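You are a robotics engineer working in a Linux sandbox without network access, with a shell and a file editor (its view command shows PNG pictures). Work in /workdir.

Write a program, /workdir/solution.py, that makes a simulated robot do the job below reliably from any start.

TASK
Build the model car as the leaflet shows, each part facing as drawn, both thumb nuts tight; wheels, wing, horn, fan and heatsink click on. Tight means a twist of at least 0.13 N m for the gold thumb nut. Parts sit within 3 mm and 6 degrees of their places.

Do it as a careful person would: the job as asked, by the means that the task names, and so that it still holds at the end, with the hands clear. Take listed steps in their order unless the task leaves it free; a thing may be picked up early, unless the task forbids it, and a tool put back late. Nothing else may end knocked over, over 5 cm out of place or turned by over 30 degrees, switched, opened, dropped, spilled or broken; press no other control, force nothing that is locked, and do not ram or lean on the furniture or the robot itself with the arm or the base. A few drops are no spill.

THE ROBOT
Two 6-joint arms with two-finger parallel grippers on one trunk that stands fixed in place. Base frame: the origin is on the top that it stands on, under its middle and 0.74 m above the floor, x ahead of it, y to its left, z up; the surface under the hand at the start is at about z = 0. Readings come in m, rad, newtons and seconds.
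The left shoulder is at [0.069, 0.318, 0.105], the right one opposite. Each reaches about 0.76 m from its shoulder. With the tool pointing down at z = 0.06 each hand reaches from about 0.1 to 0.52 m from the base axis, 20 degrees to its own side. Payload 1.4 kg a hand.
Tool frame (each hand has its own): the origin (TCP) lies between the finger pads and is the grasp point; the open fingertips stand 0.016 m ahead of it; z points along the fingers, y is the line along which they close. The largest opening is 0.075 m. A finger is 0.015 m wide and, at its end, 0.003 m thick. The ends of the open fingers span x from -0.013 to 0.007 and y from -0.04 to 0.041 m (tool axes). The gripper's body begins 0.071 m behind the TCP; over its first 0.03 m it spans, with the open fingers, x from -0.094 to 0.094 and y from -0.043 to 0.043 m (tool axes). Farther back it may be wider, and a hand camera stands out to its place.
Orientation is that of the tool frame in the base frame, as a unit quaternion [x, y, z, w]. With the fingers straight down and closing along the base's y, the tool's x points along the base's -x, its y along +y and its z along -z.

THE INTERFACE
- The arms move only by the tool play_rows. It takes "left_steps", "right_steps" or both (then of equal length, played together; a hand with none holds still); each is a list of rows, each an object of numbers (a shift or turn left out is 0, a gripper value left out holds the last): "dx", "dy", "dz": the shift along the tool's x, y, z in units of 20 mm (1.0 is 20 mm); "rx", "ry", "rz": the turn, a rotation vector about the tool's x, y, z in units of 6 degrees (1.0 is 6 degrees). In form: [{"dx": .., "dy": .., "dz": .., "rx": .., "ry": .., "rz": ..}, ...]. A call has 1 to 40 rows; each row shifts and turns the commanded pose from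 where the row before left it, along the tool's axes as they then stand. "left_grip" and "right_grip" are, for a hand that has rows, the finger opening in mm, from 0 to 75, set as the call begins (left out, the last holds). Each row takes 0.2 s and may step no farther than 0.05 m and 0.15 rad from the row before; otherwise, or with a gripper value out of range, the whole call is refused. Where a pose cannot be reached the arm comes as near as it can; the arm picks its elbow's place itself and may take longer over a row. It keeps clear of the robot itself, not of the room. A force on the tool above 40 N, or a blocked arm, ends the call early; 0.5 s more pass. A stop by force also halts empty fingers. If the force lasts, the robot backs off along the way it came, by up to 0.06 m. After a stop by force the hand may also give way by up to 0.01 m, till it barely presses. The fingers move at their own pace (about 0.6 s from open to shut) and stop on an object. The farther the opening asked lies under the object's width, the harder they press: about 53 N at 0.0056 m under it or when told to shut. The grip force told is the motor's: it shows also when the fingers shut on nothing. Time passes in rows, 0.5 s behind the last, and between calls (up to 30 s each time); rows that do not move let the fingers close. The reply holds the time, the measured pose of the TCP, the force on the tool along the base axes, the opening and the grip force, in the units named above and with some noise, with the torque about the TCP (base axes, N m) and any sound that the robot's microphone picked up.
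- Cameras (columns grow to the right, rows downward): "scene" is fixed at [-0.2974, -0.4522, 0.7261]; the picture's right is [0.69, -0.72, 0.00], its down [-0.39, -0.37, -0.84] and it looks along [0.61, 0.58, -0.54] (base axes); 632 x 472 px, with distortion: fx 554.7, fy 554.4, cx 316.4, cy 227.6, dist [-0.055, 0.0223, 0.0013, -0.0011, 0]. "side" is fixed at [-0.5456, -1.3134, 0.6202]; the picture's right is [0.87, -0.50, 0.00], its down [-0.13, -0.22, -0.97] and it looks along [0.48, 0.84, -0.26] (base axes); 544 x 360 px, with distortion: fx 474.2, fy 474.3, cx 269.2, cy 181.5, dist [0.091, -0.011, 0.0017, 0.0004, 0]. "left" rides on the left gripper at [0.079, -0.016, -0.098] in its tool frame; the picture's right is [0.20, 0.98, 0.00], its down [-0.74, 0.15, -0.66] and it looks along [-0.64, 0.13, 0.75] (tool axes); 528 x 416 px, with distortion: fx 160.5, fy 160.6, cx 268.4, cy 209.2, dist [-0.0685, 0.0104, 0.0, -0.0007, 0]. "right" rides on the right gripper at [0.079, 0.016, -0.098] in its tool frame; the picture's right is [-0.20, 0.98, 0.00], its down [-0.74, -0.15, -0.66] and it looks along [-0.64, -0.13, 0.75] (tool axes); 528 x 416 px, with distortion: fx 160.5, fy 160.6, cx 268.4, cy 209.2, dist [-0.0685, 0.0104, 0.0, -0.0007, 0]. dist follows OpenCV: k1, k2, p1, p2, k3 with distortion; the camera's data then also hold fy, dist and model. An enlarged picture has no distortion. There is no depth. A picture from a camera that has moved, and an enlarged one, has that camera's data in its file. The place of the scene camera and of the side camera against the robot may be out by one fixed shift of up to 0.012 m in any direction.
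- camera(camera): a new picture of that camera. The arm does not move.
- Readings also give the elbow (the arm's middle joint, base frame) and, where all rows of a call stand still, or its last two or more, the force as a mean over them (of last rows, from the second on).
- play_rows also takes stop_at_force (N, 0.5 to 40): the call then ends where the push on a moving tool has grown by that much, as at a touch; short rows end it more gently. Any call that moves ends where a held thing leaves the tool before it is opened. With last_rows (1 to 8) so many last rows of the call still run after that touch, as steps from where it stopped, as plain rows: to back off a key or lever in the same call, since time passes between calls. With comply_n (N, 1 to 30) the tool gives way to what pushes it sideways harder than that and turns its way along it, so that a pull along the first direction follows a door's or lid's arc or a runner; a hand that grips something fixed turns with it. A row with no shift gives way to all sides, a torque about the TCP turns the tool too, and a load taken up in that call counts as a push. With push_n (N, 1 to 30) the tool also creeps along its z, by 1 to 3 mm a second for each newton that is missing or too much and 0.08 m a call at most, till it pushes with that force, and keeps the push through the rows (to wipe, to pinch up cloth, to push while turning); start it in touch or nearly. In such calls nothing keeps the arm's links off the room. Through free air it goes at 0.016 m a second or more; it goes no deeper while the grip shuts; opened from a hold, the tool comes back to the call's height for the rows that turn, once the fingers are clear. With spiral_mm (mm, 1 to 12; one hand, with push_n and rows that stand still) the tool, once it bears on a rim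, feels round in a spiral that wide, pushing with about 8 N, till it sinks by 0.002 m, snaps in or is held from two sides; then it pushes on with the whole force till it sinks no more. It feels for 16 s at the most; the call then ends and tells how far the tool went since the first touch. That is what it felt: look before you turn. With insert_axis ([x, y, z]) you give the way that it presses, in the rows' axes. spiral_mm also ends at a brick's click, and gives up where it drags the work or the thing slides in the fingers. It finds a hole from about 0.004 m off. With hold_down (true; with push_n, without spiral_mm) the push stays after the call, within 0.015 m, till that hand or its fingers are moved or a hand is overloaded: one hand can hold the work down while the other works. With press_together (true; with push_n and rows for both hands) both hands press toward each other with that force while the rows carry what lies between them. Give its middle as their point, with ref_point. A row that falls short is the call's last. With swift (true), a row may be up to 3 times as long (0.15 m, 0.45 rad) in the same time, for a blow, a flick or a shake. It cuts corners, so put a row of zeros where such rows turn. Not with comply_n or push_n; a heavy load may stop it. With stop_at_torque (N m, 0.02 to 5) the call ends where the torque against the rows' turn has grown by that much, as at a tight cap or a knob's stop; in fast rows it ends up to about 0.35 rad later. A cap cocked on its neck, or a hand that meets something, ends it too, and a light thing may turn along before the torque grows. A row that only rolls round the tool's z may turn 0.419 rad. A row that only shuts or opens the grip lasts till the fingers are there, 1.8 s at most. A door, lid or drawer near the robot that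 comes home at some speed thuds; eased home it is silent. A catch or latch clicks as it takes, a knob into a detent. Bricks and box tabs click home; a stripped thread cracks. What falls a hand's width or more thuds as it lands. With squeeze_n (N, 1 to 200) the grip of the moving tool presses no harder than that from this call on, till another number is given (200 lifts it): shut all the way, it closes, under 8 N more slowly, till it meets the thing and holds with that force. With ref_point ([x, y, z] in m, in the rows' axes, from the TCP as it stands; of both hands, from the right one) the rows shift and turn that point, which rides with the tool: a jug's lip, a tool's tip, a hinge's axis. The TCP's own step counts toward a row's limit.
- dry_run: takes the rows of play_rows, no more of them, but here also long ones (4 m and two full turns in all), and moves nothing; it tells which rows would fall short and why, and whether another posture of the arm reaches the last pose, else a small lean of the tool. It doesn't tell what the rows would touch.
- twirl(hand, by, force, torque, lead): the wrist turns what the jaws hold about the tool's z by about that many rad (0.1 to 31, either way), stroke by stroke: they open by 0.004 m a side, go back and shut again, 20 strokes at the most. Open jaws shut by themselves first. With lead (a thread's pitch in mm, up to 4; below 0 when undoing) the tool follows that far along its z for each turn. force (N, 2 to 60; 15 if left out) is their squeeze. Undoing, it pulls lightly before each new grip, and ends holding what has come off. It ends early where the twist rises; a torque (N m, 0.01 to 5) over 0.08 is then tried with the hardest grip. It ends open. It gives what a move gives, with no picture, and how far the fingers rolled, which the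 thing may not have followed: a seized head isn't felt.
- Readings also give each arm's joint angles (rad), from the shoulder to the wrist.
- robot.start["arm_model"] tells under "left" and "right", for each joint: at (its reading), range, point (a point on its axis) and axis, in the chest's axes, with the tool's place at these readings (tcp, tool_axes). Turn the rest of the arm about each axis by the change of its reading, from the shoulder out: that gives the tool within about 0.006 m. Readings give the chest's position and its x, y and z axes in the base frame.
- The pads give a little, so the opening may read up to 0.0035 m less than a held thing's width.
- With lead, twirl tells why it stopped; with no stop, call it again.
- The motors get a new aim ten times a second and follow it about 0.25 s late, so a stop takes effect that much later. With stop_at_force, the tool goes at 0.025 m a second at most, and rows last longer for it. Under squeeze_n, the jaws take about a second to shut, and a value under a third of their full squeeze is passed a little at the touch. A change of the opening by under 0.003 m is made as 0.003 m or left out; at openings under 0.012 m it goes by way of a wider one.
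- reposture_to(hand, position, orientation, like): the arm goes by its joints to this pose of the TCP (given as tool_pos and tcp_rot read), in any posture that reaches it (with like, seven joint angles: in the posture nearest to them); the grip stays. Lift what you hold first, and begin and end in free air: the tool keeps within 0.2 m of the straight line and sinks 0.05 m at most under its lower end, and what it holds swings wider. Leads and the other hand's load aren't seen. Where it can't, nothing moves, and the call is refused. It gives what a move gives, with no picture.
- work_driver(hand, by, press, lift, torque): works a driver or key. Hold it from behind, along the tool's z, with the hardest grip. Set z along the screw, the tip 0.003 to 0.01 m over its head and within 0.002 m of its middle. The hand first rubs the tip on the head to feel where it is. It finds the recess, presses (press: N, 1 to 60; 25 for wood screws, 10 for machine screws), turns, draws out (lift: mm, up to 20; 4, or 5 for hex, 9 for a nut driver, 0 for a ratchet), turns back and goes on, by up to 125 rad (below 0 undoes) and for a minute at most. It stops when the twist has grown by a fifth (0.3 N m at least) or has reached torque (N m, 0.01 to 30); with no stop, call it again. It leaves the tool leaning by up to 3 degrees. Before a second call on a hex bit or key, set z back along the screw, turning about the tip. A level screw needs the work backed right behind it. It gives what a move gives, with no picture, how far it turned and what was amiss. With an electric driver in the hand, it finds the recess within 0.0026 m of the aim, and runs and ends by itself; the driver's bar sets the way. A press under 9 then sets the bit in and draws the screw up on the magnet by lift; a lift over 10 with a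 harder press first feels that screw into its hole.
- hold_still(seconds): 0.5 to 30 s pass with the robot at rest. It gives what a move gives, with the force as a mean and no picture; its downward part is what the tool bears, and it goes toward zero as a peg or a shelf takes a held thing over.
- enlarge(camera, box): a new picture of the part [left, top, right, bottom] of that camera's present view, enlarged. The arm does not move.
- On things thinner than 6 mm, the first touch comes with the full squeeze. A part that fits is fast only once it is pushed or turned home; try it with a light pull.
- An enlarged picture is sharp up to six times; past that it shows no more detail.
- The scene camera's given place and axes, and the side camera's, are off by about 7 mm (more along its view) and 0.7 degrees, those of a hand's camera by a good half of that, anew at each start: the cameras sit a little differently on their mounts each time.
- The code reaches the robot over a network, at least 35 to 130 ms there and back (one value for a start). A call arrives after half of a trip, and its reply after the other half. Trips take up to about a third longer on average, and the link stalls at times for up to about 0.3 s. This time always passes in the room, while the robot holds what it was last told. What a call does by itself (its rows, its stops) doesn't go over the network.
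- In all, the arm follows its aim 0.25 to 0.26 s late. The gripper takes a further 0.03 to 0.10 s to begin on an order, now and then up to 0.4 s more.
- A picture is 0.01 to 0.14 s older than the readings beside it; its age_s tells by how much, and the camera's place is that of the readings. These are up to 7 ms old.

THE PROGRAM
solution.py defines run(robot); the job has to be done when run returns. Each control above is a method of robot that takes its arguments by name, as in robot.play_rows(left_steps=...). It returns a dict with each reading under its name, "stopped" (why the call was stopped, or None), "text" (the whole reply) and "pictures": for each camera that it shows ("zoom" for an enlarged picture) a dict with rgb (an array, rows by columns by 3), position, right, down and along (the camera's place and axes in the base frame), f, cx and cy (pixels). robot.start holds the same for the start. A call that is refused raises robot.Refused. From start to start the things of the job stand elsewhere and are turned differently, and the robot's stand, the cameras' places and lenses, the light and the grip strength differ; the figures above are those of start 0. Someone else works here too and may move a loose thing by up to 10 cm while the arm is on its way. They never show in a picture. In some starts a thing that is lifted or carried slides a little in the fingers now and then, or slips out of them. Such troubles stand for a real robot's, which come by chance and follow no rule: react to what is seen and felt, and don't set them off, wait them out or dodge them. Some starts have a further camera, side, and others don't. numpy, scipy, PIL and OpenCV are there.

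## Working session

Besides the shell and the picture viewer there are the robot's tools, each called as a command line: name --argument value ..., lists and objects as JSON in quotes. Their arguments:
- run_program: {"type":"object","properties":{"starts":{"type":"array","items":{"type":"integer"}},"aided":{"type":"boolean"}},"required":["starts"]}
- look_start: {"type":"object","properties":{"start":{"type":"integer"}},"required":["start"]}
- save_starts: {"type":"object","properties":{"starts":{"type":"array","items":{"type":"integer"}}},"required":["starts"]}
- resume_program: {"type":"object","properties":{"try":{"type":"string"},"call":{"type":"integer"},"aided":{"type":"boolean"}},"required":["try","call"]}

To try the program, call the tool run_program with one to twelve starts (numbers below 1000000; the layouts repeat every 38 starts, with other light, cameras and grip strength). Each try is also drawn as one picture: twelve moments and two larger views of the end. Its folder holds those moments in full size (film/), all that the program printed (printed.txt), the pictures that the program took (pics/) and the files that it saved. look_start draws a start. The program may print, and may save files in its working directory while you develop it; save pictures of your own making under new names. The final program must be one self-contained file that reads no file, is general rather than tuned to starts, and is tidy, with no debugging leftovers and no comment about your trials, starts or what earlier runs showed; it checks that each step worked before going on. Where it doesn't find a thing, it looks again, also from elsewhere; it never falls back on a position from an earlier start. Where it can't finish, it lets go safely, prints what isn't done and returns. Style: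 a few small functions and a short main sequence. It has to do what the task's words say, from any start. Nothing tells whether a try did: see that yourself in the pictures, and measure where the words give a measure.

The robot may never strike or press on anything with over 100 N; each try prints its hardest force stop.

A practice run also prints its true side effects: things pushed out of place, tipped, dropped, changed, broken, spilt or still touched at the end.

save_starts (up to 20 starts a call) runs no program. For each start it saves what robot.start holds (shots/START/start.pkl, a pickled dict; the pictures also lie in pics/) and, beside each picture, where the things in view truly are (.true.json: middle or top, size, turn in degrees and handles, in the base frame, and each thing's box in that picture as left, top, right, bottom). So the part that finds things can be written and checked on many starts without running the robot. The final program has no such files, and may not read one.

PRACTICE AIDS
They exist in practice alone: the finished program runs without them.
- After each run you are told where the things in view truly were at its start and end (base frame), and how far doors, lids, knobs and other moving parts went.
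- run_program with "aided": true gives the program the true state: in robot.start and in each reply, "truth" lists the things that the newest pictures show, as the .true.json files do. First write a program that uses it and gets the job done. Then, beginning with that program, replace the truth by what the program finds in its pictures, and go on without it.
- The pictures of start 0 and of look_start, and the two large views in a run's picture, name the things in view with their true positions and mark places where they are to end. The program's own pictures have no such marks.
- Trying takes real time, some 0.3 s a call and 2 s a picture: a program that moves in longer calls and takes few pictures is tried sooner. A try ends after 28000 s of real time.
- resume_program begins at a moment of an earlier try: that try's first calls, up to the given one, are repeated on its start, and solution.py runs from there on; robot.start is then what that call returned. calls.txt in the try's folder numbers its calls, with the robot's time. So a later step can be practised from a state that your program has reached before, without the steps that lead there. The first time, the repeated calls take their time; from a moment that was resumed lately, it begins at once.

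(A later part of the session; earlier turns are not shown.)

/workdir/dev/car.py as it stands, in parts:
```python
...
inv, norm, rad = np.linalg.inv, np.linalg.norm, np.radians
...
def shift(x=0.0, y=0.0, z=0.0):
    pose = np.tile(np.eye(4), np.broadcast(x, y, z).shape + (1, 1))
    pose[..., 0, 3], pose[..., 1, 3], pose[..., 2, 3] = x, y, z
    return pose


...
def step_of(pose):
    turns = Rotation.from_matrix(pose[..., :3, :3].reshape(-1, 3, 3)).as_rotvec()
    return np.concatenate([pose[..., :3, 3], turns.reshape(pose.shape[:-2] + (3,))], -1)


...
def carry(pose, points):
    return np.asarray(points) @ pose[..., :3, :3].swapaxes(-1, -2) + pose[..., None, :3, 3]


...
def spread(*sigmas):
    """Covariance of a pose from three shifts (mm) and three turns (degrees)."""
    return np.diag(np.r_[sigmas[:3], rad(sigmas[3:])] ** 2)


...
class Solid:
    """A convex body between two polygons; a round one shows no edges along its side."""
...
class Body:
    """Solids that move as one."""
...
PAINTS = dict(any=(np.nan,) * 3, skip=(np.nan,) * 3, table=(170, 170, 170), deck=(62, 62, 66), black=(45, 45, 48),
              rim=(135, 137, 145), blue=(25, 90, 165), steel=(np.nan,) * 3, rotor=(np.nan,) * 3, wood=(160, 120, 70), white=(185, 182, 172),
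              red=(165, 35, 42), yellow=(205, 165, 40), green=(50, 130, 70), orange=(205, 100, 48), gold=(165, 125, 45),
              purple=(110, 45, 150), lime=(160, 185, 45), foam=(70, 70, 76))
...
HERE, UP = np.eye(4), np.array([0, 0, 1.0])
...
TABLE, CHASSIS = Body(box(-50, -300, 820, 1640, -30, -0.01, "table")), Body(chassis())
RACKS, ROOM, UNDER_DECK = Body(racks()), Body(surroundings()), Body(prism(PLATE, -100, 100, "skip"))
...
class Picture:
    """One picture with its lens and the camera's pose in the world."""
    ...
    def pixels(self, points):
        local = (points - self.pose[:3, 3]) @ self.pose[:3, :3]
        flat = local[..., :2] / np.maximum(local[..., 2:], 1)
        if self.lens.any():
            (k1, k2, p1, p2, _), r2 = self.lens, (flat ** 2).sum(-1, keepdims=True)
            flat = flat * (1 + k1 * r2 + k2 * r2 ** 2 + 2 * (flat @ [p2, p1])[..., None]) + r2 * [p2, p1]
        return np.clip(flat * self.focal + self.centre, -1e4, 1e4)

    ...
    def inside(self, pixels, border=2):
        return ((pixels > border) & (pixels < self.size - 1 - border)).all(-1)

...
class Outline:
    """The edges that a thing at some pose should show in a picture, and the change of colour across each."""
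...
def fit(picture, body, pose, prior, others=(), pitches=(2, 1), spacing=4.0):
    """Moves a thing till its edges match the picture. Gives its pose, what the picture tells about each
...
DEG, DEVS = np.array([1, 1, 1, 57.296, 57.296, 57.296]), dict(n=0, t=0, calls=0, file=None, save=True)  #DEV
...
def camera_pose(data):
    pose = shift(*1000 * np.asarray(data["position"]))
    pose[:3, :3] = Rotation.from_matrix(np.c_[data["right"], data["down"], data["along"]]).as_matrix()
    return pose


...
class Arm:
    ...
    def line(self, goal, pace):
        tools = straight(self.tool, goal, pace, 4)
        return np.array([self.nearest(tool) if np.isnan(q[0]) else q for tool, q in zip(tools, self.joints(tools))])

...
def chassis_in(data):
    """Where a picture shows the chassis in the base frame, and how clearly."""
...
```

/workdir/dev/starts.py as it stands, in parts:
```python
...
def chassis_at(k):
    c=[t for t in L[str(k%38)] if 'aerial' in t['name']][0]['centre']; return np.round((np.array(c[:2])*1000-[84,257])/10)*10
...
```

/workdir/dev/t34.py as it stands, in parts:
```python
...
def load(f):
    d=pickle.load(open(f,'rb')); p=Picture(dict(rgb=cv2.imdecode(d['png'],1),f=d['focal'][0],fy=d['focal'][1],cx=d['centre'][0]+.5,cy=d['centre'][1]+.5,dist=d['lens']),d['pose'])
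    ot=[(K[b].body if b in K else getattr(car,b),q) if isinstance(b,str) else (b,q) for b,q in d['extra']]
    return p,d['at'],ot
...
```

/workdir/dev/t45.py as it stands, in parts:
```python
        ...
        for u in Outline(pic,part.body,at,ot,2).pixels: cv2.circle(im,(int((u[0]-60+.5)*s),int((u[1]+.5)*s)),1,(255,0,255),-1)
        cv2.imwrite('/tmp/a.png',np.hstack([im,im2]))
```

```bash
cd /workdir/dev; export OMP_NUM_THREADS=1; cat src/40_vision.py; sed -n 1,40p mock.py
```

```text
# ---------------------------------------------------------------- pictures

GAMMA = 1.6


def logarithm(tones):
    return np.log(tones ** (1 / GAMMA) + 15)


class Picture:
    """One picture with its lens and the camera's pose in the world."""

    def __init__(self, data, pose):
        self.pose, self.lens = pose, np.array(data.get("dist", np.zeros(5)), float)
        self.focal = np.array([data["f"], data.get("fy", data["f"])])
        self.centre = np.array([data["cx"], data["cy"]]) - 0.5
        self.rgb, self.size, self.blurred = data["rgb"], np.array(data["rgb"].shape[1::-1]), (None, None)

    def pixels(self, points):
        local = (points - self.pose[:3, 3]) @ self.pose[:3, :3]
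        flat = local[..., :2] / np.maximum(local[..., 2:], 1)
        if self.lens.any():
            (k1, k2, p1, p2, _), r2 = self.lens, (flat ** 2).sum(-1, keepdims=True)
            flat = flat * (1 + k1 * r2 + k2 * r2 ** 2 + 2 * (flat @ [p2, p1])[..., None]) + r2 * [p2, p1]
        return np.clip(flat * self.focal + self.centre, -1e4, 1e4)

    def rays(self, pixels):
        matrix = np.r_[np.c_[np.diag(self.focal), self.centre], [[0, 0, 1]]]
        flat = cv2.undistortPointsIter(np.reshape(pixels, (-1, 1, 2)).astype(float), matrix, self.lens, None, None,
                                       (cv2.TERM_CRITERIA_COUNT, 20, 0))[:, 0]
        return np.c_[flat, np.ones(len(flat))] @ self.pose[:3, :3].T

    def on_level(self, pixels, height):
        rays = self.rays(pixels)
        return self.pose[:3, 3] + rays * (height - self.pose[2, 3]) / np.minimum(rays[:, 2:], -1e-3)

    def inside(self, pixels, border=2):
        return ((pixels > border) & (pixels < self.size - 1 - border)).all(-1)

    def tones(self, blur=0.6):
        if self.blurred[0] != blur:
            self.blurred = blur, cv2.GaussianBlur(self.rgb.astype(np.float32) ** GAMMA, (0, 0), blur)
        return self.blurred[1]


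def sample(image, pixels):
    pixels = pixels.astype(np.float32)
    return cv2.remap(image, pixels[..., 0], pixels[..., 1], cv2.INTER_LINEAR, borderMode=cv2.BORDER_REPLICATE)


def edge_points(body, eye, spacing):
    """Points and tangents, in the body's frame, along the edges that face the eye; and how far a fillet sets each back."""
    ends, insets = [], []
    for solid in body.solids:
        facing = (solid.normals @ eye > solid.levels)[solid.sides]
        brink = facing[:, 0] != facing[:, 1]
        shown = np.where(solid.smooth, brink, facing.any(1))
        ends.append(solid.ends[shown])
        insets.append(np.zeros((shown.sum(), 3)))
        if solid.fillet:
            corner = solid.normals[solid.sides[shown]].sum(1)
            aside = np.cross(*(ends[-1] - eye).swapaxes(0, 1))
            out = np.where(brink[shown, None], aside * (aside * corner).sum(1, keepdims=True), corner)
            insets[-1] = solid.fillet * (unit(out) - 2 * corner / (corner ** 2).sum(1, keepdims=True))
    ends, insets = np.concatenate(ends), np.concatenate(insets)
    spans = ends[:, 1] - ends[:, 0]
    marks = np.r_[0, np.cumsum(norm(spans, axis=1) / norm(ends.mean(1) - eye, axis=1))]
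    places = np.arange(spacing / 2, marks[-1], spacing)
    k = np.searchsorted(marks, places) - 1
    return ends[k, 0] + spans[k] * ((places - marks[k]) / np.diff(marks)[k])[:, None], unit(spans[k]), insets[k]


class Outline:
    """The edges that a thing at some pose should show in a picture, and the change of colour across each."""

    def __init__(self, picture, body, pose, others=(), spacing=4.0):
        eye = picture.pose[:3, 3]
        local, tangents, insets = edge_points(body, carry(inv(pose), [eye])[0], spacing / picture.focal[0])
        keep = picture.inside(picture.pixels(carry(pose, local)), 4)
        local, tangents, insets = local[keep], tangents[keep] @ pose[:3, :3].T, insets[keep]
        rays = carry(pose, local) - eye
        aside = unit(np.cross(rays, tangents)) * norm(rays, axis=1)[:, None] / picture.focal[0]
        scene = [(body, pose), *others]
        reach, paints, normals = (np.split(part, 3) for part in cast(scene, eye, np.r_[rays, rays + aside, rays - aside]))
        change = contrast(paints[1], paints[2])
        alike = ((normals[1] * normals[2]).sum(1) > 0.8) & (paints[1] == paints[2])
        keep = (reach[0] > 1 - 0.4 / norm(rays, axis=1)) & ~alike
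        keep &= (np.minimum(reach[1], reach[2]) > 1 - 12 / norm(rays, axis=1)) & (paints[1] != "skip") & (paints[2] != "skip")
        self.picture, self.local, self.change = picture, (local + insets)[keep], change[keep]
        points, plain = carry(pose, self.local), ~self.change.any(1)
        self.pixels, self.counts = picture.pixels(points), np.where(plain, min(1, 0.6 * (~plain).sum() / (plain.sum() + 1) + 0.1), 1)
        along = unit(picture.pixels(points + 0.1 * tangents[keep]) - self.pixels)[:, ::-1] * (1, -1)
        self.normals = along * np.sign(((picture.pixels(points + aside[keep]) - self.pixels) * along).sum(1))[:, None]

    def offsets(self, pose):
        """How far each edge lies from its first place, across itself, with the thing at that pose."""
        return ((self.picture.pixels(carry(pose, self.local)) - self.pixels) * self.normals).sum(-1)

    def peaks(self, pitch, half=9):
        """Where across each edge, in steps of so many pixels, the picture has one like it, and how clearly."""
        places = np.arange(-half - 1, half + 2) * pitch
        lines = self.pixels[:, None] + self.normals[:, None] * places[:, None]
        tones, side = self.picture.tones(0.6 * pitch), self.normals[:, None, ::-1] * (pitch, -pitch)
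        tones = sum(sample(tones, lines + k * side) for k in (-1, 0, 1)) / 3
        slope = logarithm(tones[:, 2:]) - logarithm(tones[:, :-2])
        strength, steep = self.strength(slope) * self.picture.inside(lines[:, 1:-1], 1), norm(tones[:, 2:] - tones[:, :-2], axis=2)
        before, here, after = steep[:, :-2], steep[:, 1:-1], steep[:, 2:]
        top = (here > before) & (here >= after)
        nudge = np.where(top, (after - before) / (2 * (2 * here - before - after) + 1e-9), 0)
        return places[2:-2] + nudge * pitch, top * clearness(strength[:, 1:-1])

    def strength(self, slope):
        expected = np.maximum(np.einsum("nsc,nc->ns", slope, self.change), 0)
        return np.where(self.change.any(1)[:, None], expected, 0.6 * norm(slope, axis=2))


def clearness(strength):
    return strength ** 2 / (strength ** 2 + 0.15 ** 2)


def contrast(paints, other_paints):
    """The direction in which the colour changes between paints; zero where it can't be told."""
    names, index = np.unique(np.r_[paints, other_paints], return_inverse=True)
    first, second = np.split(np.log(np.array([PAINTS[name] for name in names], float).reshape(-1, 3) + 15)[index], 2)
    light = (first - second).mean(1, keepdims=True)
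    change = np.nan_to_num(first - second - np.clip(light, -0.5, 0.5))
    return unit(change) * (norm(change, axis=1, keepdims=True) > 0.2)


def fit(picture, body, pose, prior, others=(), pitches=(2, 1), spacing=4.0):
    """Moves a thing till its edges match the picture. Gives its pose, what the picture tells about each
    small motion in its own frame, and the share of edges that were found."""
    guess, trust, told, share = pose, inv(prior), np.zeros((6, 6)), 0.0
    probes = np.diag([0.1] * 3 + [0.001] * 3)
    for pitch in pitches:
        outline = Outline(picture, body, pose, others, spacing * max(1, pitch / 2))
        if len(outline.local) < 12:
            return guess, np.zeros((6, 6)), 0.0
        places, weights = outline.peaks(pitch)
        slopes = (outline.offsets(pose @ motion(probes)) / probes.diagonal()[:, None]).T
        noise = max(1, outline.counts.sum() / 25) * (0.5 * pitch) ** 2
        for width in pitch * np.array([4, 3, 3, 2, 2, 1.5, 1.5, 1, 1, 0.8, 0.8]):
            misses = places - outline.offsets(pose)[:, None]
            votes = weights * np.exp(-0.5 * (misses / width) ** 2)
            votes *= outline.counts[:, None] / (votes.sum(1, keepdims=True) + 0.15)
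            told = slopes.T @ (slopes * votes.sum(1, keepdims=True)) / noise
            pull = slopes.T @ (votes * misses).sum(1) / noise - trust @ step_of(inv(guess) @ pose)
            pose = pose @ motion(np.linalg.solve(told + trust, pull))
        share = np.average((weights * (np.abs(misses) < 1.2 * pitch)).max(1), weights=outline.counts)
    return pose, told, share


def search(picture, body, poses, radius, others=()):
    """Slides a thing level, by up to that radius, from each of these poses to where its edges match best."""
    eye, middle = picture.pose[:3, 3], body.middle
    ray = carry(poses[0], [middle])[0] - eye
    scale = picture.focal[0] / max(ray @ picture.pose[:3, 2], 0.6 * norm(ray))
    pitch = np.clip(scale * max(radius / 12, np.median(body.high - body.low) / 25), 1, 24)
    tones = cv2.resize(logarithm(picture.tones(0.7 * pitch)), None, fx=1 / pitch, fy=1 / pitch, interpolation=cv2.INTER_AREA)
    slopes = np.pad(np.gradient(2 * tones, axis=(1, 0)), ((0, 0), (16, 16), (16, 16), (0, 0)))
    half = min(14, int(radius * scale / pitch) + 1)
    steps = np.array(list(itertools.product(range(-half, half + 1), repeat=2)))
    found = []
    for pose in poses:
        outline = Outline(picture, body, pose, others, 2.5 * pitch)
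        if len(outline.local) >= 12:
            u, v = ((outline.pixels[:, None] + 0.5) // pitch + steps + 16).astype(int).transpose(2, 0, 1)
            slope = slopes[0, v, u] * outline.normals[:, :1, None] + slopes[1, v, u] * outline.normals[:, 1:, None]
            scores = np.average(clearness(outline.strength(slope)), 0, outline.counts)
            point = carry(pose, [middle])
            there = picture.on_level(picture.pixels(point) + pitch * steps[scores.argmax()], point[0, 2])
            found.append((scores.max(), shift(*(there - point)[0]) @ pose))
    return sorted(found, key=lambda entry: -entry[0])


"""Ideal robot without contacts, for shaking out crashes."""
from starts import *
import car
class Mock:
    class Refused(Exception): pass
    def __init__(s,k,render=True):
        s.start=pickle.load(open(f'/workdir/shots/{k}/start.pkl','rb')); s.r=dict(s.start); s.world=shift(*-chassis_at(k),0)
        s.arms={n:Arm(s,n) for n in ('left','right')}; s.parts=truth(k); s.render=render
        for a in s.arms.values(): a.base=s.world@a.foot
    def play_rows(s,**o):
        for n,a in s.arms.items():
            if n+'_steps' in o:
                T=a.reading
                for r in o[n+'_steps']:
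                    v=np.array([r[k] for k in ('dx','dy','dz','rx','ry','rz')])*np.repeat([20,rad(6)],3); assert norm(v[:3])<50 and norm(v[3:])<.15+(.27 if norm(v[:5])<1e-6 else 0),v
                    T=T@motion(v)
                a.reading=T; a.q=solve(T); a.width=o.get(n+'_grip',a.width); q=a.q*a.sign+[0,0,0,0,np.pi/2,0]
                s.r=dict(s.r); s.r[n+'_joint angles']=np.insert(q,2,0); s.r[n+'_tool_pos']=(a.foot@T)[:3,3]/1000; s.r[n+'_width']=a.width/1000; s.r['time_s']+=.8+.2*len(o[n+'_steps']); s.r['text']=''
        return s.r
    def shot(s,n,d):
        a=s.arms[n]; p=Picture(d,a.tool@a.mount); h,w=d['rgb'].shape[:2]; uv=np.mgrid[:h:2,:w:2][::-1].reshape(2,-1).T+.5
        sc=[(TABLE,HERE),(CHASSIS,HERE),(RACKS,HERE),(Body(fingers(a.width,'black')),a.tool)]+[(q.body,q.pose) for q in s.parts if q.pose is not None]
        _,pa,no=cast(sc,p.pose[:3,3],p.rays(uv)); names,i=np.unique(pa,return_inverse=True)
        c=np.nan_to_num(np.array([PAINTS[x] for x in names],float),nan=110)[i]*(.7+.3*no[:,2:]+.1*no[:,:1])
        return dict(d,rgb=cv2.resize(c.reshape(h//2,w//2,3).astype(np.uint8),(w,h)))
    def camera(s,camera): return dict(pictures={camera:s.shot(camera,s.start['pictures'][camera]) if camera in s.arms else s.start['pictures'][camera]})
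    def enlarge(s,camera,box):
        d=s.start['pictures'][camera]; z=528/(box[2]-box[0]); e=dict(rgb=d['rgb'],f=d['f']*z,cx=(d['cx']-box[0])*z,cy=(d['cy']-box[1])*z)
        return dict(pictures=dict(zoom=s.shot(camera,e)))
def truth(k):
    parts=kit(); c=chassis_at(k); T=list(L[str(k%38)])
    for p in parts:
        if p.slot is not None: p.pose=p.slot; continue
        t=[t for t in T if t['name'].endswith(p.name)]
        if t:
            t=t[0]; T.remove(t); m=p.body.middle; p.pose=shift(*(np.array(t['centre'][:2])*1000-c),0)@turn('z',rad(t.get('turn',t.get('yaw',0))+90))@shift(-m[0],-m[1])
    return parts
```

```bash
cd /workdir/dev; export OMP_NUM_THREADS=1; cat > t53.py <<'E'
from mock import *
import sys
ims=[]
for k in map(int,sys.argv[1:]):
    st=pickle.load(open(f'/workdir/shots/{k}/start.pkl','rb')); d=st['pictures']['scene']
    share,pose=chassis_in(d)
    p=Picture(d,inv(pose)@camera_pose(d)); im=np.ascontiguousarray(d['rgb'][...,::-1])
    for s in ROOM.solids[:1]+ROOM.solids[3:6]:
        for a,b in s.ends:
            u=p.pixels(np.array([a,b])).round().astype(int); cv2.line(im,tuple(u[0]),tuple(u[1]),(0,255,0),1)
    cv2.putText(im,f'{k} {chassis_at(k)}',(3,14),0,.5,(0,255,255),1)
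    ims.append(im[:300])
cv2.imwrite('/tmp/a.png',np.concatenate([np.concatenate(ims[i:i+2],1) for i in range(0,len(ims),2)]))
E
python3 t53.py 17 20 0 9 13 1
```

```text
(no output)
```

View /tmp/a.png

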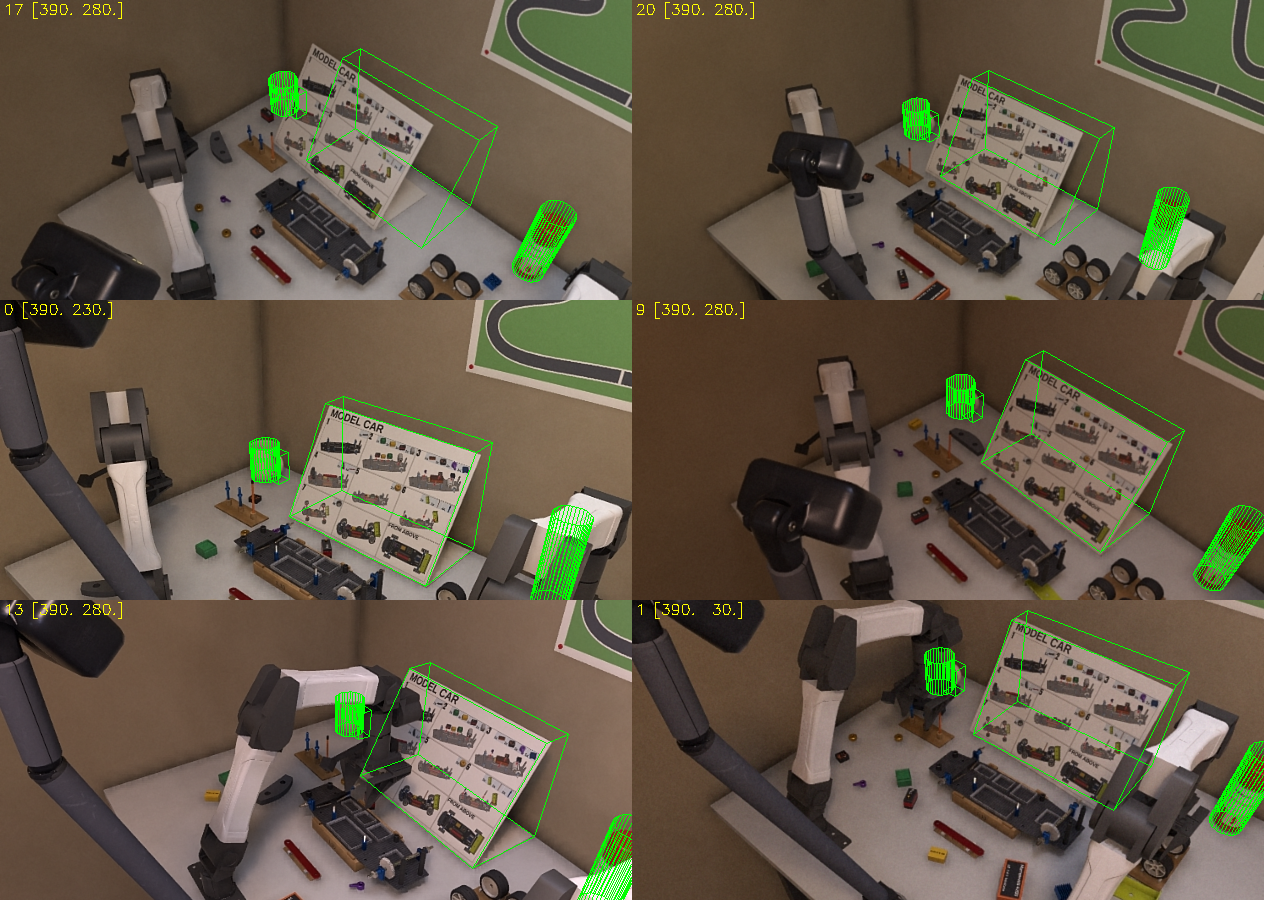

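```bash
cd /workdir/dev; export OMP_NUM_THREADS=1; cat src/10_geometry.py | sed -n 1,221p | grep -v "^$" | cut -c1-170 | sed -n 55,175p
```

```text
    out[:3, 3:] = np.cross(pose[:3, 3], rot.T).T
    return out
# ---------------------------------------------------------------- shapes
class Solid:
    """A convex body between two polygons; a round one shows no edges along its side."""
    def __init__(self, foot, top, paint, round_=False, fillet=0.0):
        self.corners, self.paint, self.round, self.fillet = np.r_[foot, top], paint, round_, fillet
        n, i = len(foot), np.arange(len(foot))
        j, middle = (i + 1) % n, self.corners.mean(0)
        caps = [np.cross(ring[1] - ring[0], ring[2] - ring[1]) for ring in (foot, top)]
        normals = unit(np.r_[np.cross(foot[j] - foot, top - foot), caps])
        anchors = np.r_[foot, foot[:1], top[:1]]
        self.normals = normals * np.sign(((anchors - middle) * normals).sum(1))[:, None]
        self.levels = (self.normals * anchors).sum(1)
        self.ends = self.corners[np.c_[np.r_[i, i + n, i], np.r_[j, j + n, i + n]]]
        self.sides = np.c_[np.r_[i, i, i], np.r_[0 * i + n, 0 * i + n + 1, (i - 1) % n]]
        self.smooth = np.repeat([False, False, round_], n)
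    def at(self, pose):
        return Solid(*np.split(carry(pose, self.corners), 2), self.paint, self.round, self.fillet)
def prism(outline, z0, z1, paint, top=None, round_=False):
    rings = [np.c_[ring, np.full(len(ring), z)] for ring, z in ((outline, z0), (outline if top is None else top, z1))]
    return [Solid(*rings, paint, round_)]
def along_x(outline, x0, x1, paint):
    return [Solid(*(np.c_[np.full(len(outline), x), outline] for x in (x0, x1)), paint)]
def oblong(x, y, length, width):
    return np.array([(-1, -1), (1, -1), (1, 1), (-1, 1)]) * (length / 2, width / 2) + (x, y)
def box(x, y, length, width, z0, z1, paint):
    return prism(oblong(x, y, length, width), z0, z1, paint)
def rod(x, y, radius, z0, z1, paint, top_radius=None):
    angles = np.linspace(0, 2 * np.pi, 32 if radius > 9.5 else 16, endpoint=False)
    ring = np.c_[np.cos(angles), np.sin(angles)] * 2 / (1 + np.cos(angles[1] / 2))
    return prism(ring * radius + (x, y), z0, z1, paint, ring * (top_radius or radius) + (x, y), True)
def hole(x, y, radius, z, paint="any"):
    return rod(x, y, radius, z - 0.1, z + 0.1, paint)
def rim(x, y, length, width, profile, paint):
    """Four walls round a seat of that size; the profile gives (distance from the seat, height)."""
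    rings = np.array([np.c_[oblong(x, y, length + 2 * out, width + 2 * out), np.full(4, z)] for out, z in profile])
    return [Solid(rings[:, k - 1], rings[:, k], paint) for k in range(4)]
def filleted(radius, solids):
    return [Solid(*np.split(solid.corners, 2), solid.paint, solid.round, radius) for solid in solids]
def moved(pose, solids):
    return [solid.at(pose) for solid in solids]
def across(y, z, solids):
    """Lays upright solids along x."""
    return moved(shift(0, y, z) @ turn("y", np.pi / 2), solids)
def mirrored(solids):
    return solids + moved(np.diag([-1, 1, 1, 1]), solids)
class Body:
    """Solids that move as one."""
    def __init__(self, solids):
        self.solids, self.corners = solids, np.concatenate([solid.corners for solid in solids])
        self.lows, self.highs = (np.array([end(solid.corners, 0) for solid in solids]) for end in (np.min, np.max))
        self.low, self.high = self.lows.min(0), self.highs.max(0)
        self.middle, self.radius = (self.low + self.high) / 2, norm(self.high - self.low) / 2
    def skin(self, spacing):
        """Points along all edges, about that far apart."""
        ends = np.concatenate([solid.ends for solid in self.solids])
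        points = np.concatenate([np.linspace(a, b, 2 + int(norm(b - a) / spacing)) for a, b in ends])
        points = points[np.argsort(-norm(points - self.middle, axis=1), kind="stable")]
        return points[np.unique(np.round(points / spacing), axis=0, return_index=True)[1]]
def cast(scene, eye, rays):
    """First hit of each ray in a scene of (body, pose): how far along it, the paint and the normal."""
    reach, paints = np.full(len(rays), np.inf), np.full(len(rays), "any", "U8")
    normals, lengths = np.zeros((len(rays), 3)), norm(rays, axis=1)
    for body, pose in scene:
        start, ways = (eye - pose[:3, 3]) @ pose[:3, :3], rays @ pose[:3, :3]
        middles, sizes = (body.lows + body.highs) / 2 - start, ((body.highs - body.lows) ** 2).sum(1) / 4
        passing = np.maximum(middles @ ways.T / lengths, 0) ** 2 >= ((middles ** 2).sum(1) - sizes)[:, None]
        for k in np.flatnonzero(passing.any(1)):
            solid, near = body.solids[k], np.flatnonzero(passing[k])
            slope = ways[near] @ solid.normals.T
            cuts = (solid.levels - solid.normals @ start) / np.where(slope == 0, 1e-12, slope)
            entries = np.where(slope < 0, cuts, -np.inf)
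            entry = entries.max(1)
            hit = (entry > 0) & (entry < np.minimum(np.where(slope < 0, np.inf, cuts).min(1), reach[near]))
            reach[near[hit]], paints[near[hit]] = entry[hit], solid.paint
            normals[near[hit]] = solid.normals[entries[hit].argmax(1)] @ pose[:3, :3].T
    return reach, paints, normals
def clearance(scene, centres, radii, enough=20.0):
    """How far each ball stays from everything in a scene, up to what is enough."""
    points, radii = centres.reshape(-1, 3).T.astype(float, "C"), np.broadcast_to(radii, centres.shape[:-1]).ravel()
    room, most = np.full(len(radii), enough), enough + radii.max(initial=0)
    bounds = points.min(1, initial=np.inf), points.max(1, initial=-np.inf)
    for body, pose in scene:
        if outside(carry(pose, body.middle), *bounds)[0] > body.radius + most:
            continue
        local = pose[:3, :3].T @ (points - pose[:3, 3:])
        near = np.flatnonzero(outside(local.T, body.low, body.high) < room + radii)
        local, sizes = local.take(near, 1), radii[near]
        within = (body.lows < local.max(1, initial=-np.inf) + most) & (body.highs > local.min(1, initial=np.inf) - most)
        for k in np.flatnonzero(within.all(1)):
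            solid, bound = body.solids[k], outside(local.T, body.lows[k], body.highs[k]) - sizes
            close = np.flatnonzero(bound < room[near])
            if len(close):
                beyond = (solid.normals @ local.take(close, 1) - solid.levels[:, None]).max(0)
                beyond = np.where(beyond < 0, beyond - sizes[close], np.maximum(beyond - sizes[close], bound[close]))
                room[near[close]] = np.minimum(room[near[close]], beyond)
    return room.reshape(centres.shape[:-1])
def outside(points, low, high):
    excess = points - np.minimum(np.maximum(points, low), high)
    return np.sqrt(np.einsum("ij,ij->i", excess, excess))
```

```bash
cd /workdir/dev; export OMP_NUM_THREADS=1; cat > t54.py <<'E'
from mock import *
import sys
PAINTS['paper']=(210,205,200)
LEAF=Body([Solid(np.array([(158,-207,0),(158,203,0),(160,203,0),(160,-207,0.)]),np.array([(287,-207,262),(287,203,262),(289,203,262),(289,-207,262.)]),'any')])
ims=[]
for k in range(int(sys.argv[1]),int(sys.argv[2])):
    st=pickle.load(open(f'/workdir/shots/{k}/start.pkl','rb')); d=st['pictures']['scene']
    share,pose=chassis_in(d)
    p=Picture(d,inv(pose)@camera_pose(d)); im=np.ascontiguousarray(d['rgb'][...,::-1])
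    ot=[(TABLE,HERE),(CHASSIS,HERE)]
    fits=[fit(p,LEAF,shift(0,y),spread(5,20,4,.5,.5,1),ot,(3,2,1)) for y in range(-200,201,25)]
    q,_,s=max(fits,key=lambda f:f[2]); 
    print(k,round(share,2),round(s,2),step_of(q)*DEG,[round(f[2],2) for f in fits if abs(f[0][1,3]-q[1,3])>20 and f[2]>.15],flush=True)
    for a,b in LEAF.solids[0].ends:
        u=p.pixels(carry(q,np.array([a,b]))).round().astype(int); cv2.line(im,tuple(u[0]),tuple(u[1]),(0,255,0),1)
    cv2.putText(im,f'{k}',(3,24),0,1,(0,255,255),2)
    ims.append(cv2.resize(im[:330],None,fx=.5,fy=.5,interpolation=cv2.INTER_AREA))
cv2.imwrite(f'/tmp/l{sys.argv[1]}.png',np.concatenate([np.concatenate(ims[i:i+4],1) for i in range(0,len(ims),4)]))
E
(python3 t54.py 0 20 > /tmp/o1 &  python3 t54.py 20 40 > /tmp/o2; wait); cat /tmp/o1 /tmp/o2 | cut -c1-150
```

```text
0 0.64 0.79 [ -7.92 -12.06   9.17   0.63   1.06   0.61] [np.float64(0.35), np.float64(0.46), np.float64(0.46), np.float64(0.48), np.float64(0.47), np.
1 0.64 0.72 [15.12 49.61 -0.94 -0.11  0.82 -5.2 ] [np.float64(0.41), np.float64(0.41), np.float64(0.54), np.float64(0.58), np.float64(0.56), np.float6
2 0.5 0.58 [ 1.88 -1.73  8.62  0.89  0.62  0.77] [np.float64(0.3), np.float64(0.29), np.float64(0.32), np.float64(0.39), np.float64(0.39), np.float64(
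3 0.5 0.62 [-6.44  0.85  3.18  1.16  0.42 -0.94] [np.float64(0.21), np.float64(0.2), np.float64(0.25), np.float64(0.32), np.float64(0.31), np.float64(
4 0.63 0.68 [ 6.4  -0.89  8.29  1.49 -0.06 -1.21] [np.float64(0.32), np.float64(0.33), np.float64(0.33), np.float64(0.35), np.float64(0.35), np.float6
5 0.63 0.8 [ -0.07 -19.4    1.26  -0.12   0.85   1.57] [np.float64(0.31), np.float64(0.32), np.float64(0.36), np.float64(0.37), np.float64(0.43), np.f
6 0.62 0.78 [3.51 3.39 6.37 1.31 1.08 0.98] [np.float64(0.3), np.float64(0.31), np.float64(0.35), np.float64(0.36), np.float64(0.37), np.float64(0.35)
7 0.4 0.67 [  0.63 104.49  -0.69   0.73   0.29   0.29] [np.float64(0.27), np.float64(0.26), np.float64(0.25), np.float64(0.32), np.float64(0.39), np.f
8 0.57 0.68 [ 3.1   6.43 10.35  0.35  1.27 -1.29] [np.float64(0.33), np.float64(0.33), np.float64(0.3), np.float64(0.37), np.float64(0.37), np.float64
9 0.62 0.71 [ -2.56 -11.3   10.09   1.3    0.34   1.16] [np.float64(0.32), np.float64(0.33), np.float64(0.33), np.float64(0.35), np.float64(0.36), np.
10 0.46 0.75 [ 1.98  3.49  1.98  0.27  0.5  -0.29] [np.float64(0.36), np.float64(0.38), np.float64(0.38), np.float64(0.35), np.float64(0.44), np.float
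11 0.7 0.75 [ 5.53 -4.52 11.47  1.42  0.28 -1.  ] [np.float64(0.34), np.float64(0.34), np.float64(0.34), np.float64(0.36), np.float64(0.36), np.float6
12 0.55 0.69 [-12.67  18.98  23.63  -0.59   0.86   1.17] [np.float64(0.27), np.float64(0.24), np.float64(0.27), np.float64(0.28), np.float64(0.27), np
13 0.64 0.72 [ 6.4  -5.65  7.16 -0.17  1.04  0.65] [np.float64(0.34), np.float64(0.34), np.float64(0.42), np.float64(0.42), np.float64(0.42), np.float
14 0.35 0.75 [12.21 -3.31  7.86  1.19  0.83  0.98] [np.float64(0.27), np.float64(0.31), np.float64(0.36), np.float64(0.36), np.float64(0.36), np.float
15 0.41 0.62 [ 6.05 85.47 -5.26 -2.04  0.9  -2.62] [np.float64(0.2), np.float64(0.21), np.float64(0.35), np.float64(0.39), np.float64(0.44), np.float6
16 0.59 0.76 [-20.04  29.31 -17.17   0.29   0.65   0.66] [np.float64(0.4), np.float64(0.39), np.float64(0.42), np.float64(0.42), np.float64(0.48), np.
17 0.65 0.85 [-11.63 127.4   -3.17   2.1    0.72  -1.36] [np.float64(0.21), np.float64(0.21), np.float64(0.2), np.float64(0.21), np.float64(0.27), np.
18 0.58 0.61 [ 3.34 -3.22 -2.57 -0.97  0.6   1.98] [np.float64(0.24), np.float64(0.23), np.float64(0.42), np.float64(0.41), np.float64(0.43), np.float
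19 0.36 0.76 [-6.97 22.14  7.21  2.06  0.56 -1.2 ] [np.float64(0.29), np.float64(0.29), np.float64(0.26), np.float64(0.35), np.float64(0.4), np.float6
20 0.6 0.76 [-2.67 49.01  2.41  1.31  0.59  1.29] [np.float64(0.3), np.float64(0.31), np.float64(0.3), np.float64(0.33), np.float64(0.33), np.float64(
21 0.36 0.66 [ 14.23 -13.19  10.17   0.97   0.1    0.63] [np.float64(0.21), np.float64(0.22), np.float64(0.21), np.float64(0.4), np.float64(0.4), np.f
22 0.63 0.79 [-2.8   8.19  4.75  1.46  1.27  1.72] [np.float64(0.3), np.float64(0.31), np.float64(0.33), np.float64(0.41), np.float64(0.43), np.float6
23 0.5 0.67 [ -7.71  34.63 -12.84   0.81   1.07  -5.52] [np.float64(0.2), np.float64(0.19), np.float64(0.5), np.float64(0.51), np.float64(0.5), np.flo
24 0.66 0.65 [-0.54 22.27  6.36  1.16 -0.08 -1.49] [np.float64(0.33), np.float64(0.34), np.float64(0.41), np.float64(0.41), np.float64(0.44), np.float
25 0.63 0.83 [-10.56  -6.82  11.72   0.42   0.58   0.32] [np.float64(0.37), np.float64(0.45), np.float64(0.46), np.float64(0.52), np.float64(0.51), np
26 0.55 0.56 [  3.91 -18.7   10.2   -0.57   0.79   1.55] [np.float64(0.3), np.float64(0.29), np.float64(0.21), np.float64(0.19), np.float64(0.19), np.
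27 0.63 0.75 [-0.34 26.05 -1.09  0.84  1.34 -1.74] [np.float64(0.32), np.float64(0.37), np.float64(0.43), np.float64(0.43), np.float64(0.44), np.float
28 0.62 0.67 [  6.05 -12.75   6.01   0.06   0.68  -0.35] [np.float64(0.32), np.float64(0.32), np.float64(0.32), np.float64(0.38), np.float64(0.43), np
29 0.59 0.79 [-23.66   3.24 -11.43   2.02   0.84   1.27] [np.float64(0.49), np.float64(0.5), np.float64(0.54), np.float64(0.53), np.float64(0.53), np.
30 0.34 0.67 [  0.61 -37.24   1.87   0.43   0.52   0.95] [np.float64(0.31), np.float64(0.32), np.float64(0.33), np.float64(0.37), np.float64(0.56), np
31 0.51 0.69 [-7.12 87.9  -6.6   1.03  0.49 -0.32] [np.float64(0.26), np.float64(0.25), np.float64(0.25), np.float64(0.39), np.float64(0.39), np.float
32 0.58 0.8 [-17.25  10.53  23.11   0.26   1.62  -2.34] [np.float64(0.27), np.float64(0.28), np.float64(0.3), np.float64(0.33), np.float64(0.35), np.f
33 0.45 0.54 [ -9.02 -19.23  -6.06   0.1    0.1    1.53] [np.float64(0.18), np.float64(0.19), np.float64(0.3), np.float64(0.32), np.float64(0.32), np.
34 0.6 0.72 [ 2.97 -6.03 11.33  1.1  -0.09  1.26] [np.float64(0.35), np.float64(0.32), np.float64(0.32), np.float64(0.36), np.float64(0.39), np.float6
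35 0.65 0.72 [-16.     5.57   7.94   0.87   0.73  -3.37] [np.float64(0.38), np.float64(0.5), np.float64(0.51), np.float64(0.5), np.float64(0.45), np.f
36 0.38 0.53 [ 7.58 14.5   6.29 -0.32  0.19 -0.82] [np.float64(0.28), np.float64(0.21), np.float64(0.36), np.float64(0.41), np.float64(0.44), np.float
37 0.57 0.82 [10.5  -2.32 10.12  1.62  1.72 -1.82] [np.float64(0.42), np.float64(0.39), np.float64(0.32), np.float64(0.37), np.float64(0.37), np.float
38 0.69 0.77 [  4.12 -11.21  14.72   1.39   0.97   1.53] [np.float64(0.21), np.float64(0.25), np.float64(0.34), np.float64(0.33), np.float64(0.36), np
39 0.56 0.66 [ 1.39 25.03  4.92  2.11  0.23 -3.1 ] [np.float64(0.28), np.float64(0.27), np.float64(0.45), np.float64(0.46), np.float64(0.49), np.float
```

```bash
cd /workdir/dev; python3 -c "
import cv2,numpy as np
a=np.concatenate([cv2.imread('/tmp/l0.png'),cv2.imread('/tmp/l20.png')],0); cv2.imwrite('/tmp/a.png',a); print(a.shape)"
```

```text
(1650, 1264, 3)
```

View /tmp/a.png

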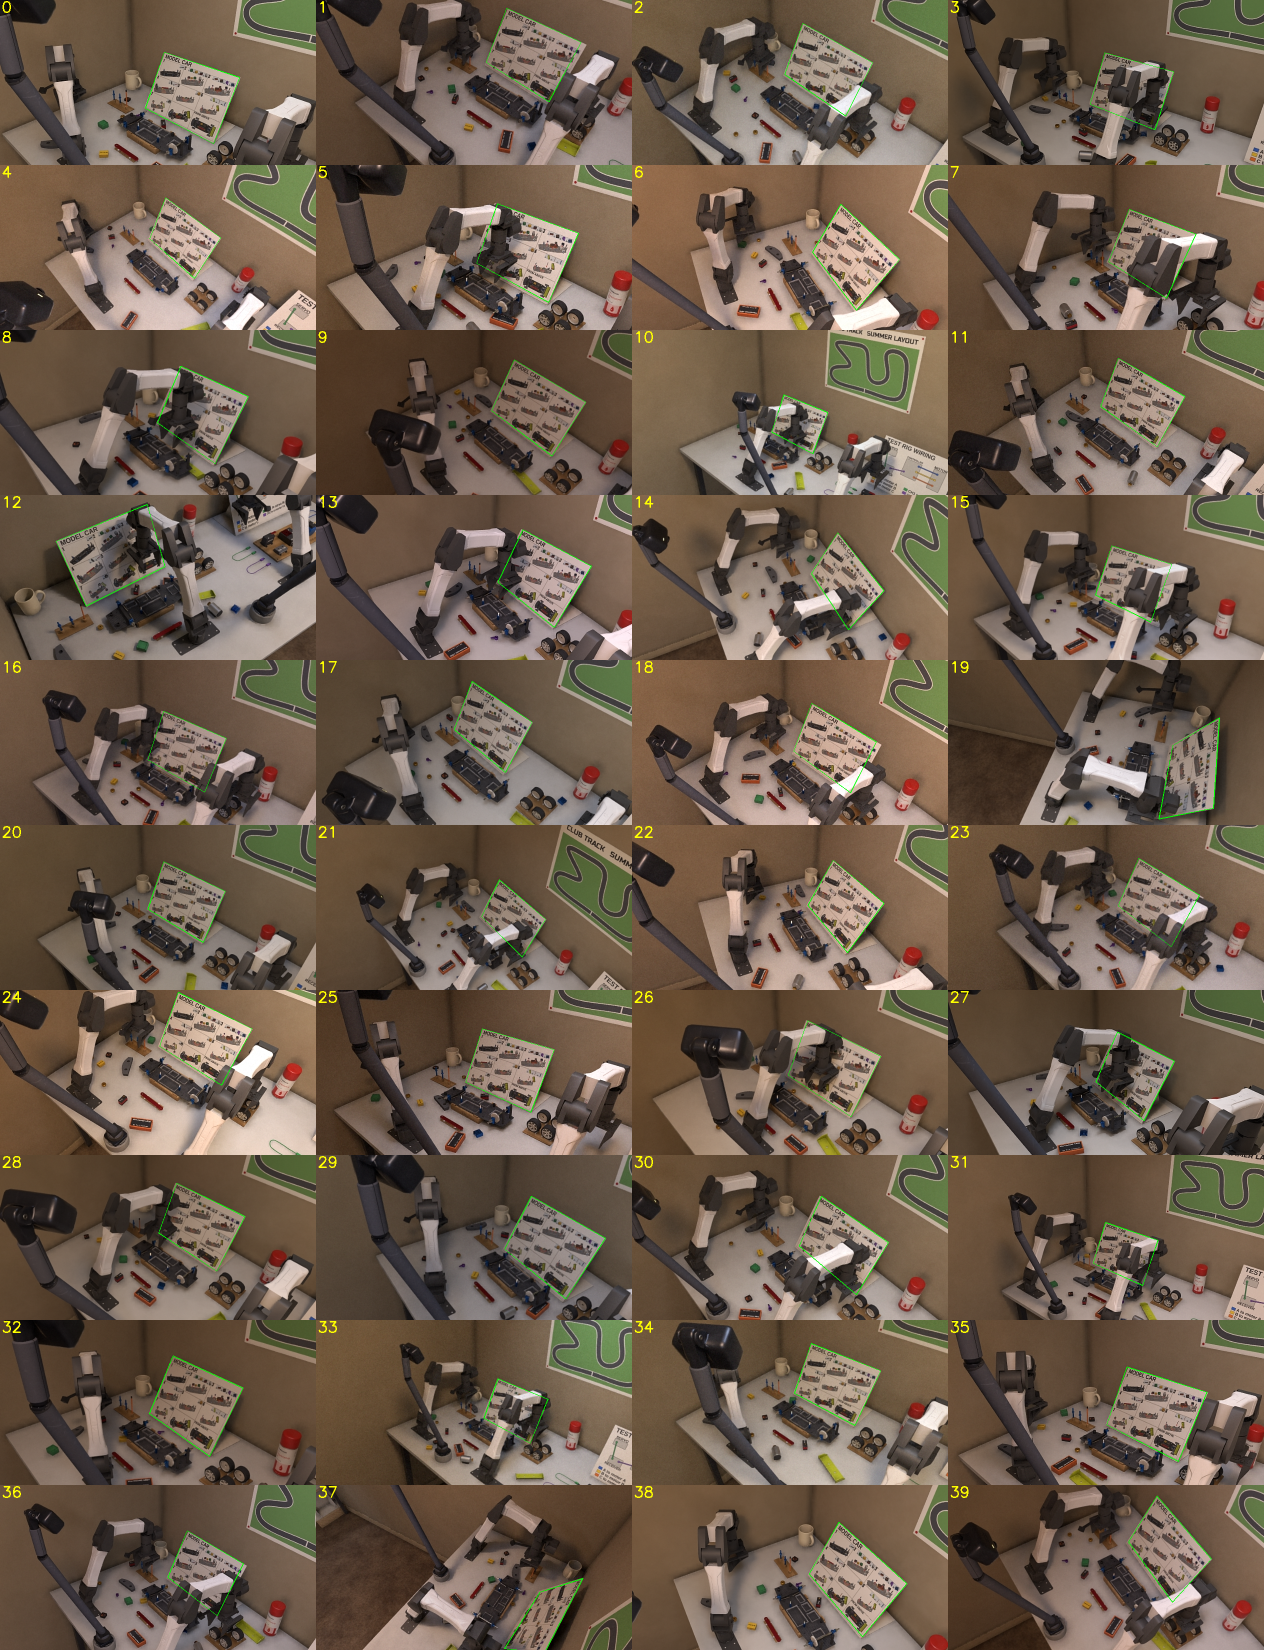

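```bash
cd /workdir/dev; export OMP_NUM_THREADS=1; cat > t55.py <<'E'
from devrun import *
import glob
def load(f):
    d=pickle.load(open(f,'rb')); p=Picture(dict(rgb=cv2.imdecode(d['png'],1),f=d['focal'][0],fy=d['focal'][1],cx=d['centre'][0]+.5,cy=d['centre'][1]+.5,dist=d['lens']),d['pose']); return p
def leaf(x0,x1,h,w): return Body([Solid(np.array([(x0,-w,0),(x0,w,0),(x0+1,w,0),(x0+1,-w,0.)]),np.array([(x1,-w,h),(x1,w,h),(x1+1,w,h),(x1+1,-w,h+0.)]),'any')])
LEAF=leaf(158,287,262,205)
if __name__=='__main__':
  for r in sys.argv[1:]:
    d=glob.glob(f'/workdir/runs/{r}')[0]; out=[]; ims=[]
    for f in sorted(glob.glob(d+'/v*_wide.pkl'))[:8]:
        p=load(f); ot=[(TABLE,HERE),(CHASSIS,HERE)]
        if p.inside(p.pixels(LEAF.corners[[0,1,4,5]])).sum()<2: continue
        fits=[fit(p,LEAF,shift(0,y),spread(4,20,2,.3,.3,1),ot,(3,2,1)) for y in range(-40,161,25)]
        q,told,s=max(fits,key=lambda f:f[2]); 
        if s>.5: out.append(np.r_[s,step_of(q)*DEG,1/np.sqrt(told[1,1]+1e-9)])
        im=np.ascontiguousarray(p.rgb[...,::-1])
        for u in Outline(p,LEAF,q,ot,4).pixels: cv2.circle(im,tuple(u.round().astype(int)),1,(0,255,0))
        ims.append(im)
    print(r); print(np.array(out)[:4],flush=True)
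    if len(ims)>1: cv2.imwrite(f'/tmp/w{r[-3:]}.png',np.concatenate(ims[:2],1))
E
(python3 t55.py 050_start240 050_start241 050_start243 050_start245 050_start246 > /tmp/o1 &  python3 t55.py 050_start247 050_start248 050_start249 050_start250 050_start251 > /tmp/o2; wait); cat /tmp/o1 /tmp/o2 | cut -c1-150; python3 mont.py /tmp/a.png 1 1 /tmp/w245.png /tmp/w248.png
```

```text
050_start240
[[ 0.67  0.87  0.31  0.26 -0.12  0.01  1.11  0.84]
 [ 0.55  0.11 16.32  0.13  0.08  0.06  1.54  0.55]
 [ 0.55  0.65  4.71 -1.52  0.14  0.21  0.71  0.64]
 [ 0.67 -1.32 22.32 -0.59  0.79  0.56  0.    0.34]]
050_start241
[[ 0.58  0.57 38.1  -0.9   0.    0.12  0.6   1.13]
 [ 0.54  0.5  -6.46 -0.89 -0.6   0.45  0.69  0.32]]
050_start243
[[  0.52  -3.73  -1.04   2.68  -0.86   0.23   4.21   0.35]
 [  0.65 -13.31  14.83   1.25  -0.97   0.37   1.71   0.29]
 [  0.65  -9.82  20.45  -0.84  -0.23  -0.11  -0.3    1.72]]
050_start245
[[  0.76  -1.97 118.15   2.17   0.24  -0.16  -2.33   0.7 ]]
050_start246
[[  0.52  -5.18 -12.94   0.51   0.18  -0.26   0.82   0.8 ]
 [  0.63   0.51 -24.95  -0.06   0.01   0.02   0.29   0.83]]
050_start247
[[  0.54 -14.08   0.46  -0.05  -0.12  -0.24   0.45   0.86]
 [  0.63   5.09  38.25  -3.36   0.03   1.13  -4.66   0.44]
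 [  0.6   -5.15  23.4    0.64   0.27  -0.16  -2.16   0.21]
 [  0.92  -2.75  20.51   1.46   0.22  -0.21  -1.24   0.81]]
050_start248
[[  0.63 -12.38  44.07  -0.03   0.27   0.1   -0.07   0.39]
 [  0.56  -5.66 -14.59   1.29   0.14  -0.22   0.1    1.41]
 [  0.76 -13.08  47.03   0.64  -0.58   0.09   0.33   0.32]]
050_start249
[[  0.67   3.33  -7.84  -1.04  -0.02   0.14   0.67   1.07]
 [  0.72   1.2  -11.44  -0.59   0.74   0.35  -2.     0.27]]
050_start250
[[ 0.66 -6.6   6.44  0.62  0.69  0.07 -1.93  0.31]
 [ 0.88 -0.25  3.71  1.25 -0.06 -0.12  1.09  0.66]]
050_start251
[[  0.79   4.34 -47.85   0.62  -0.25   0.06   0.76   0.29]]
```

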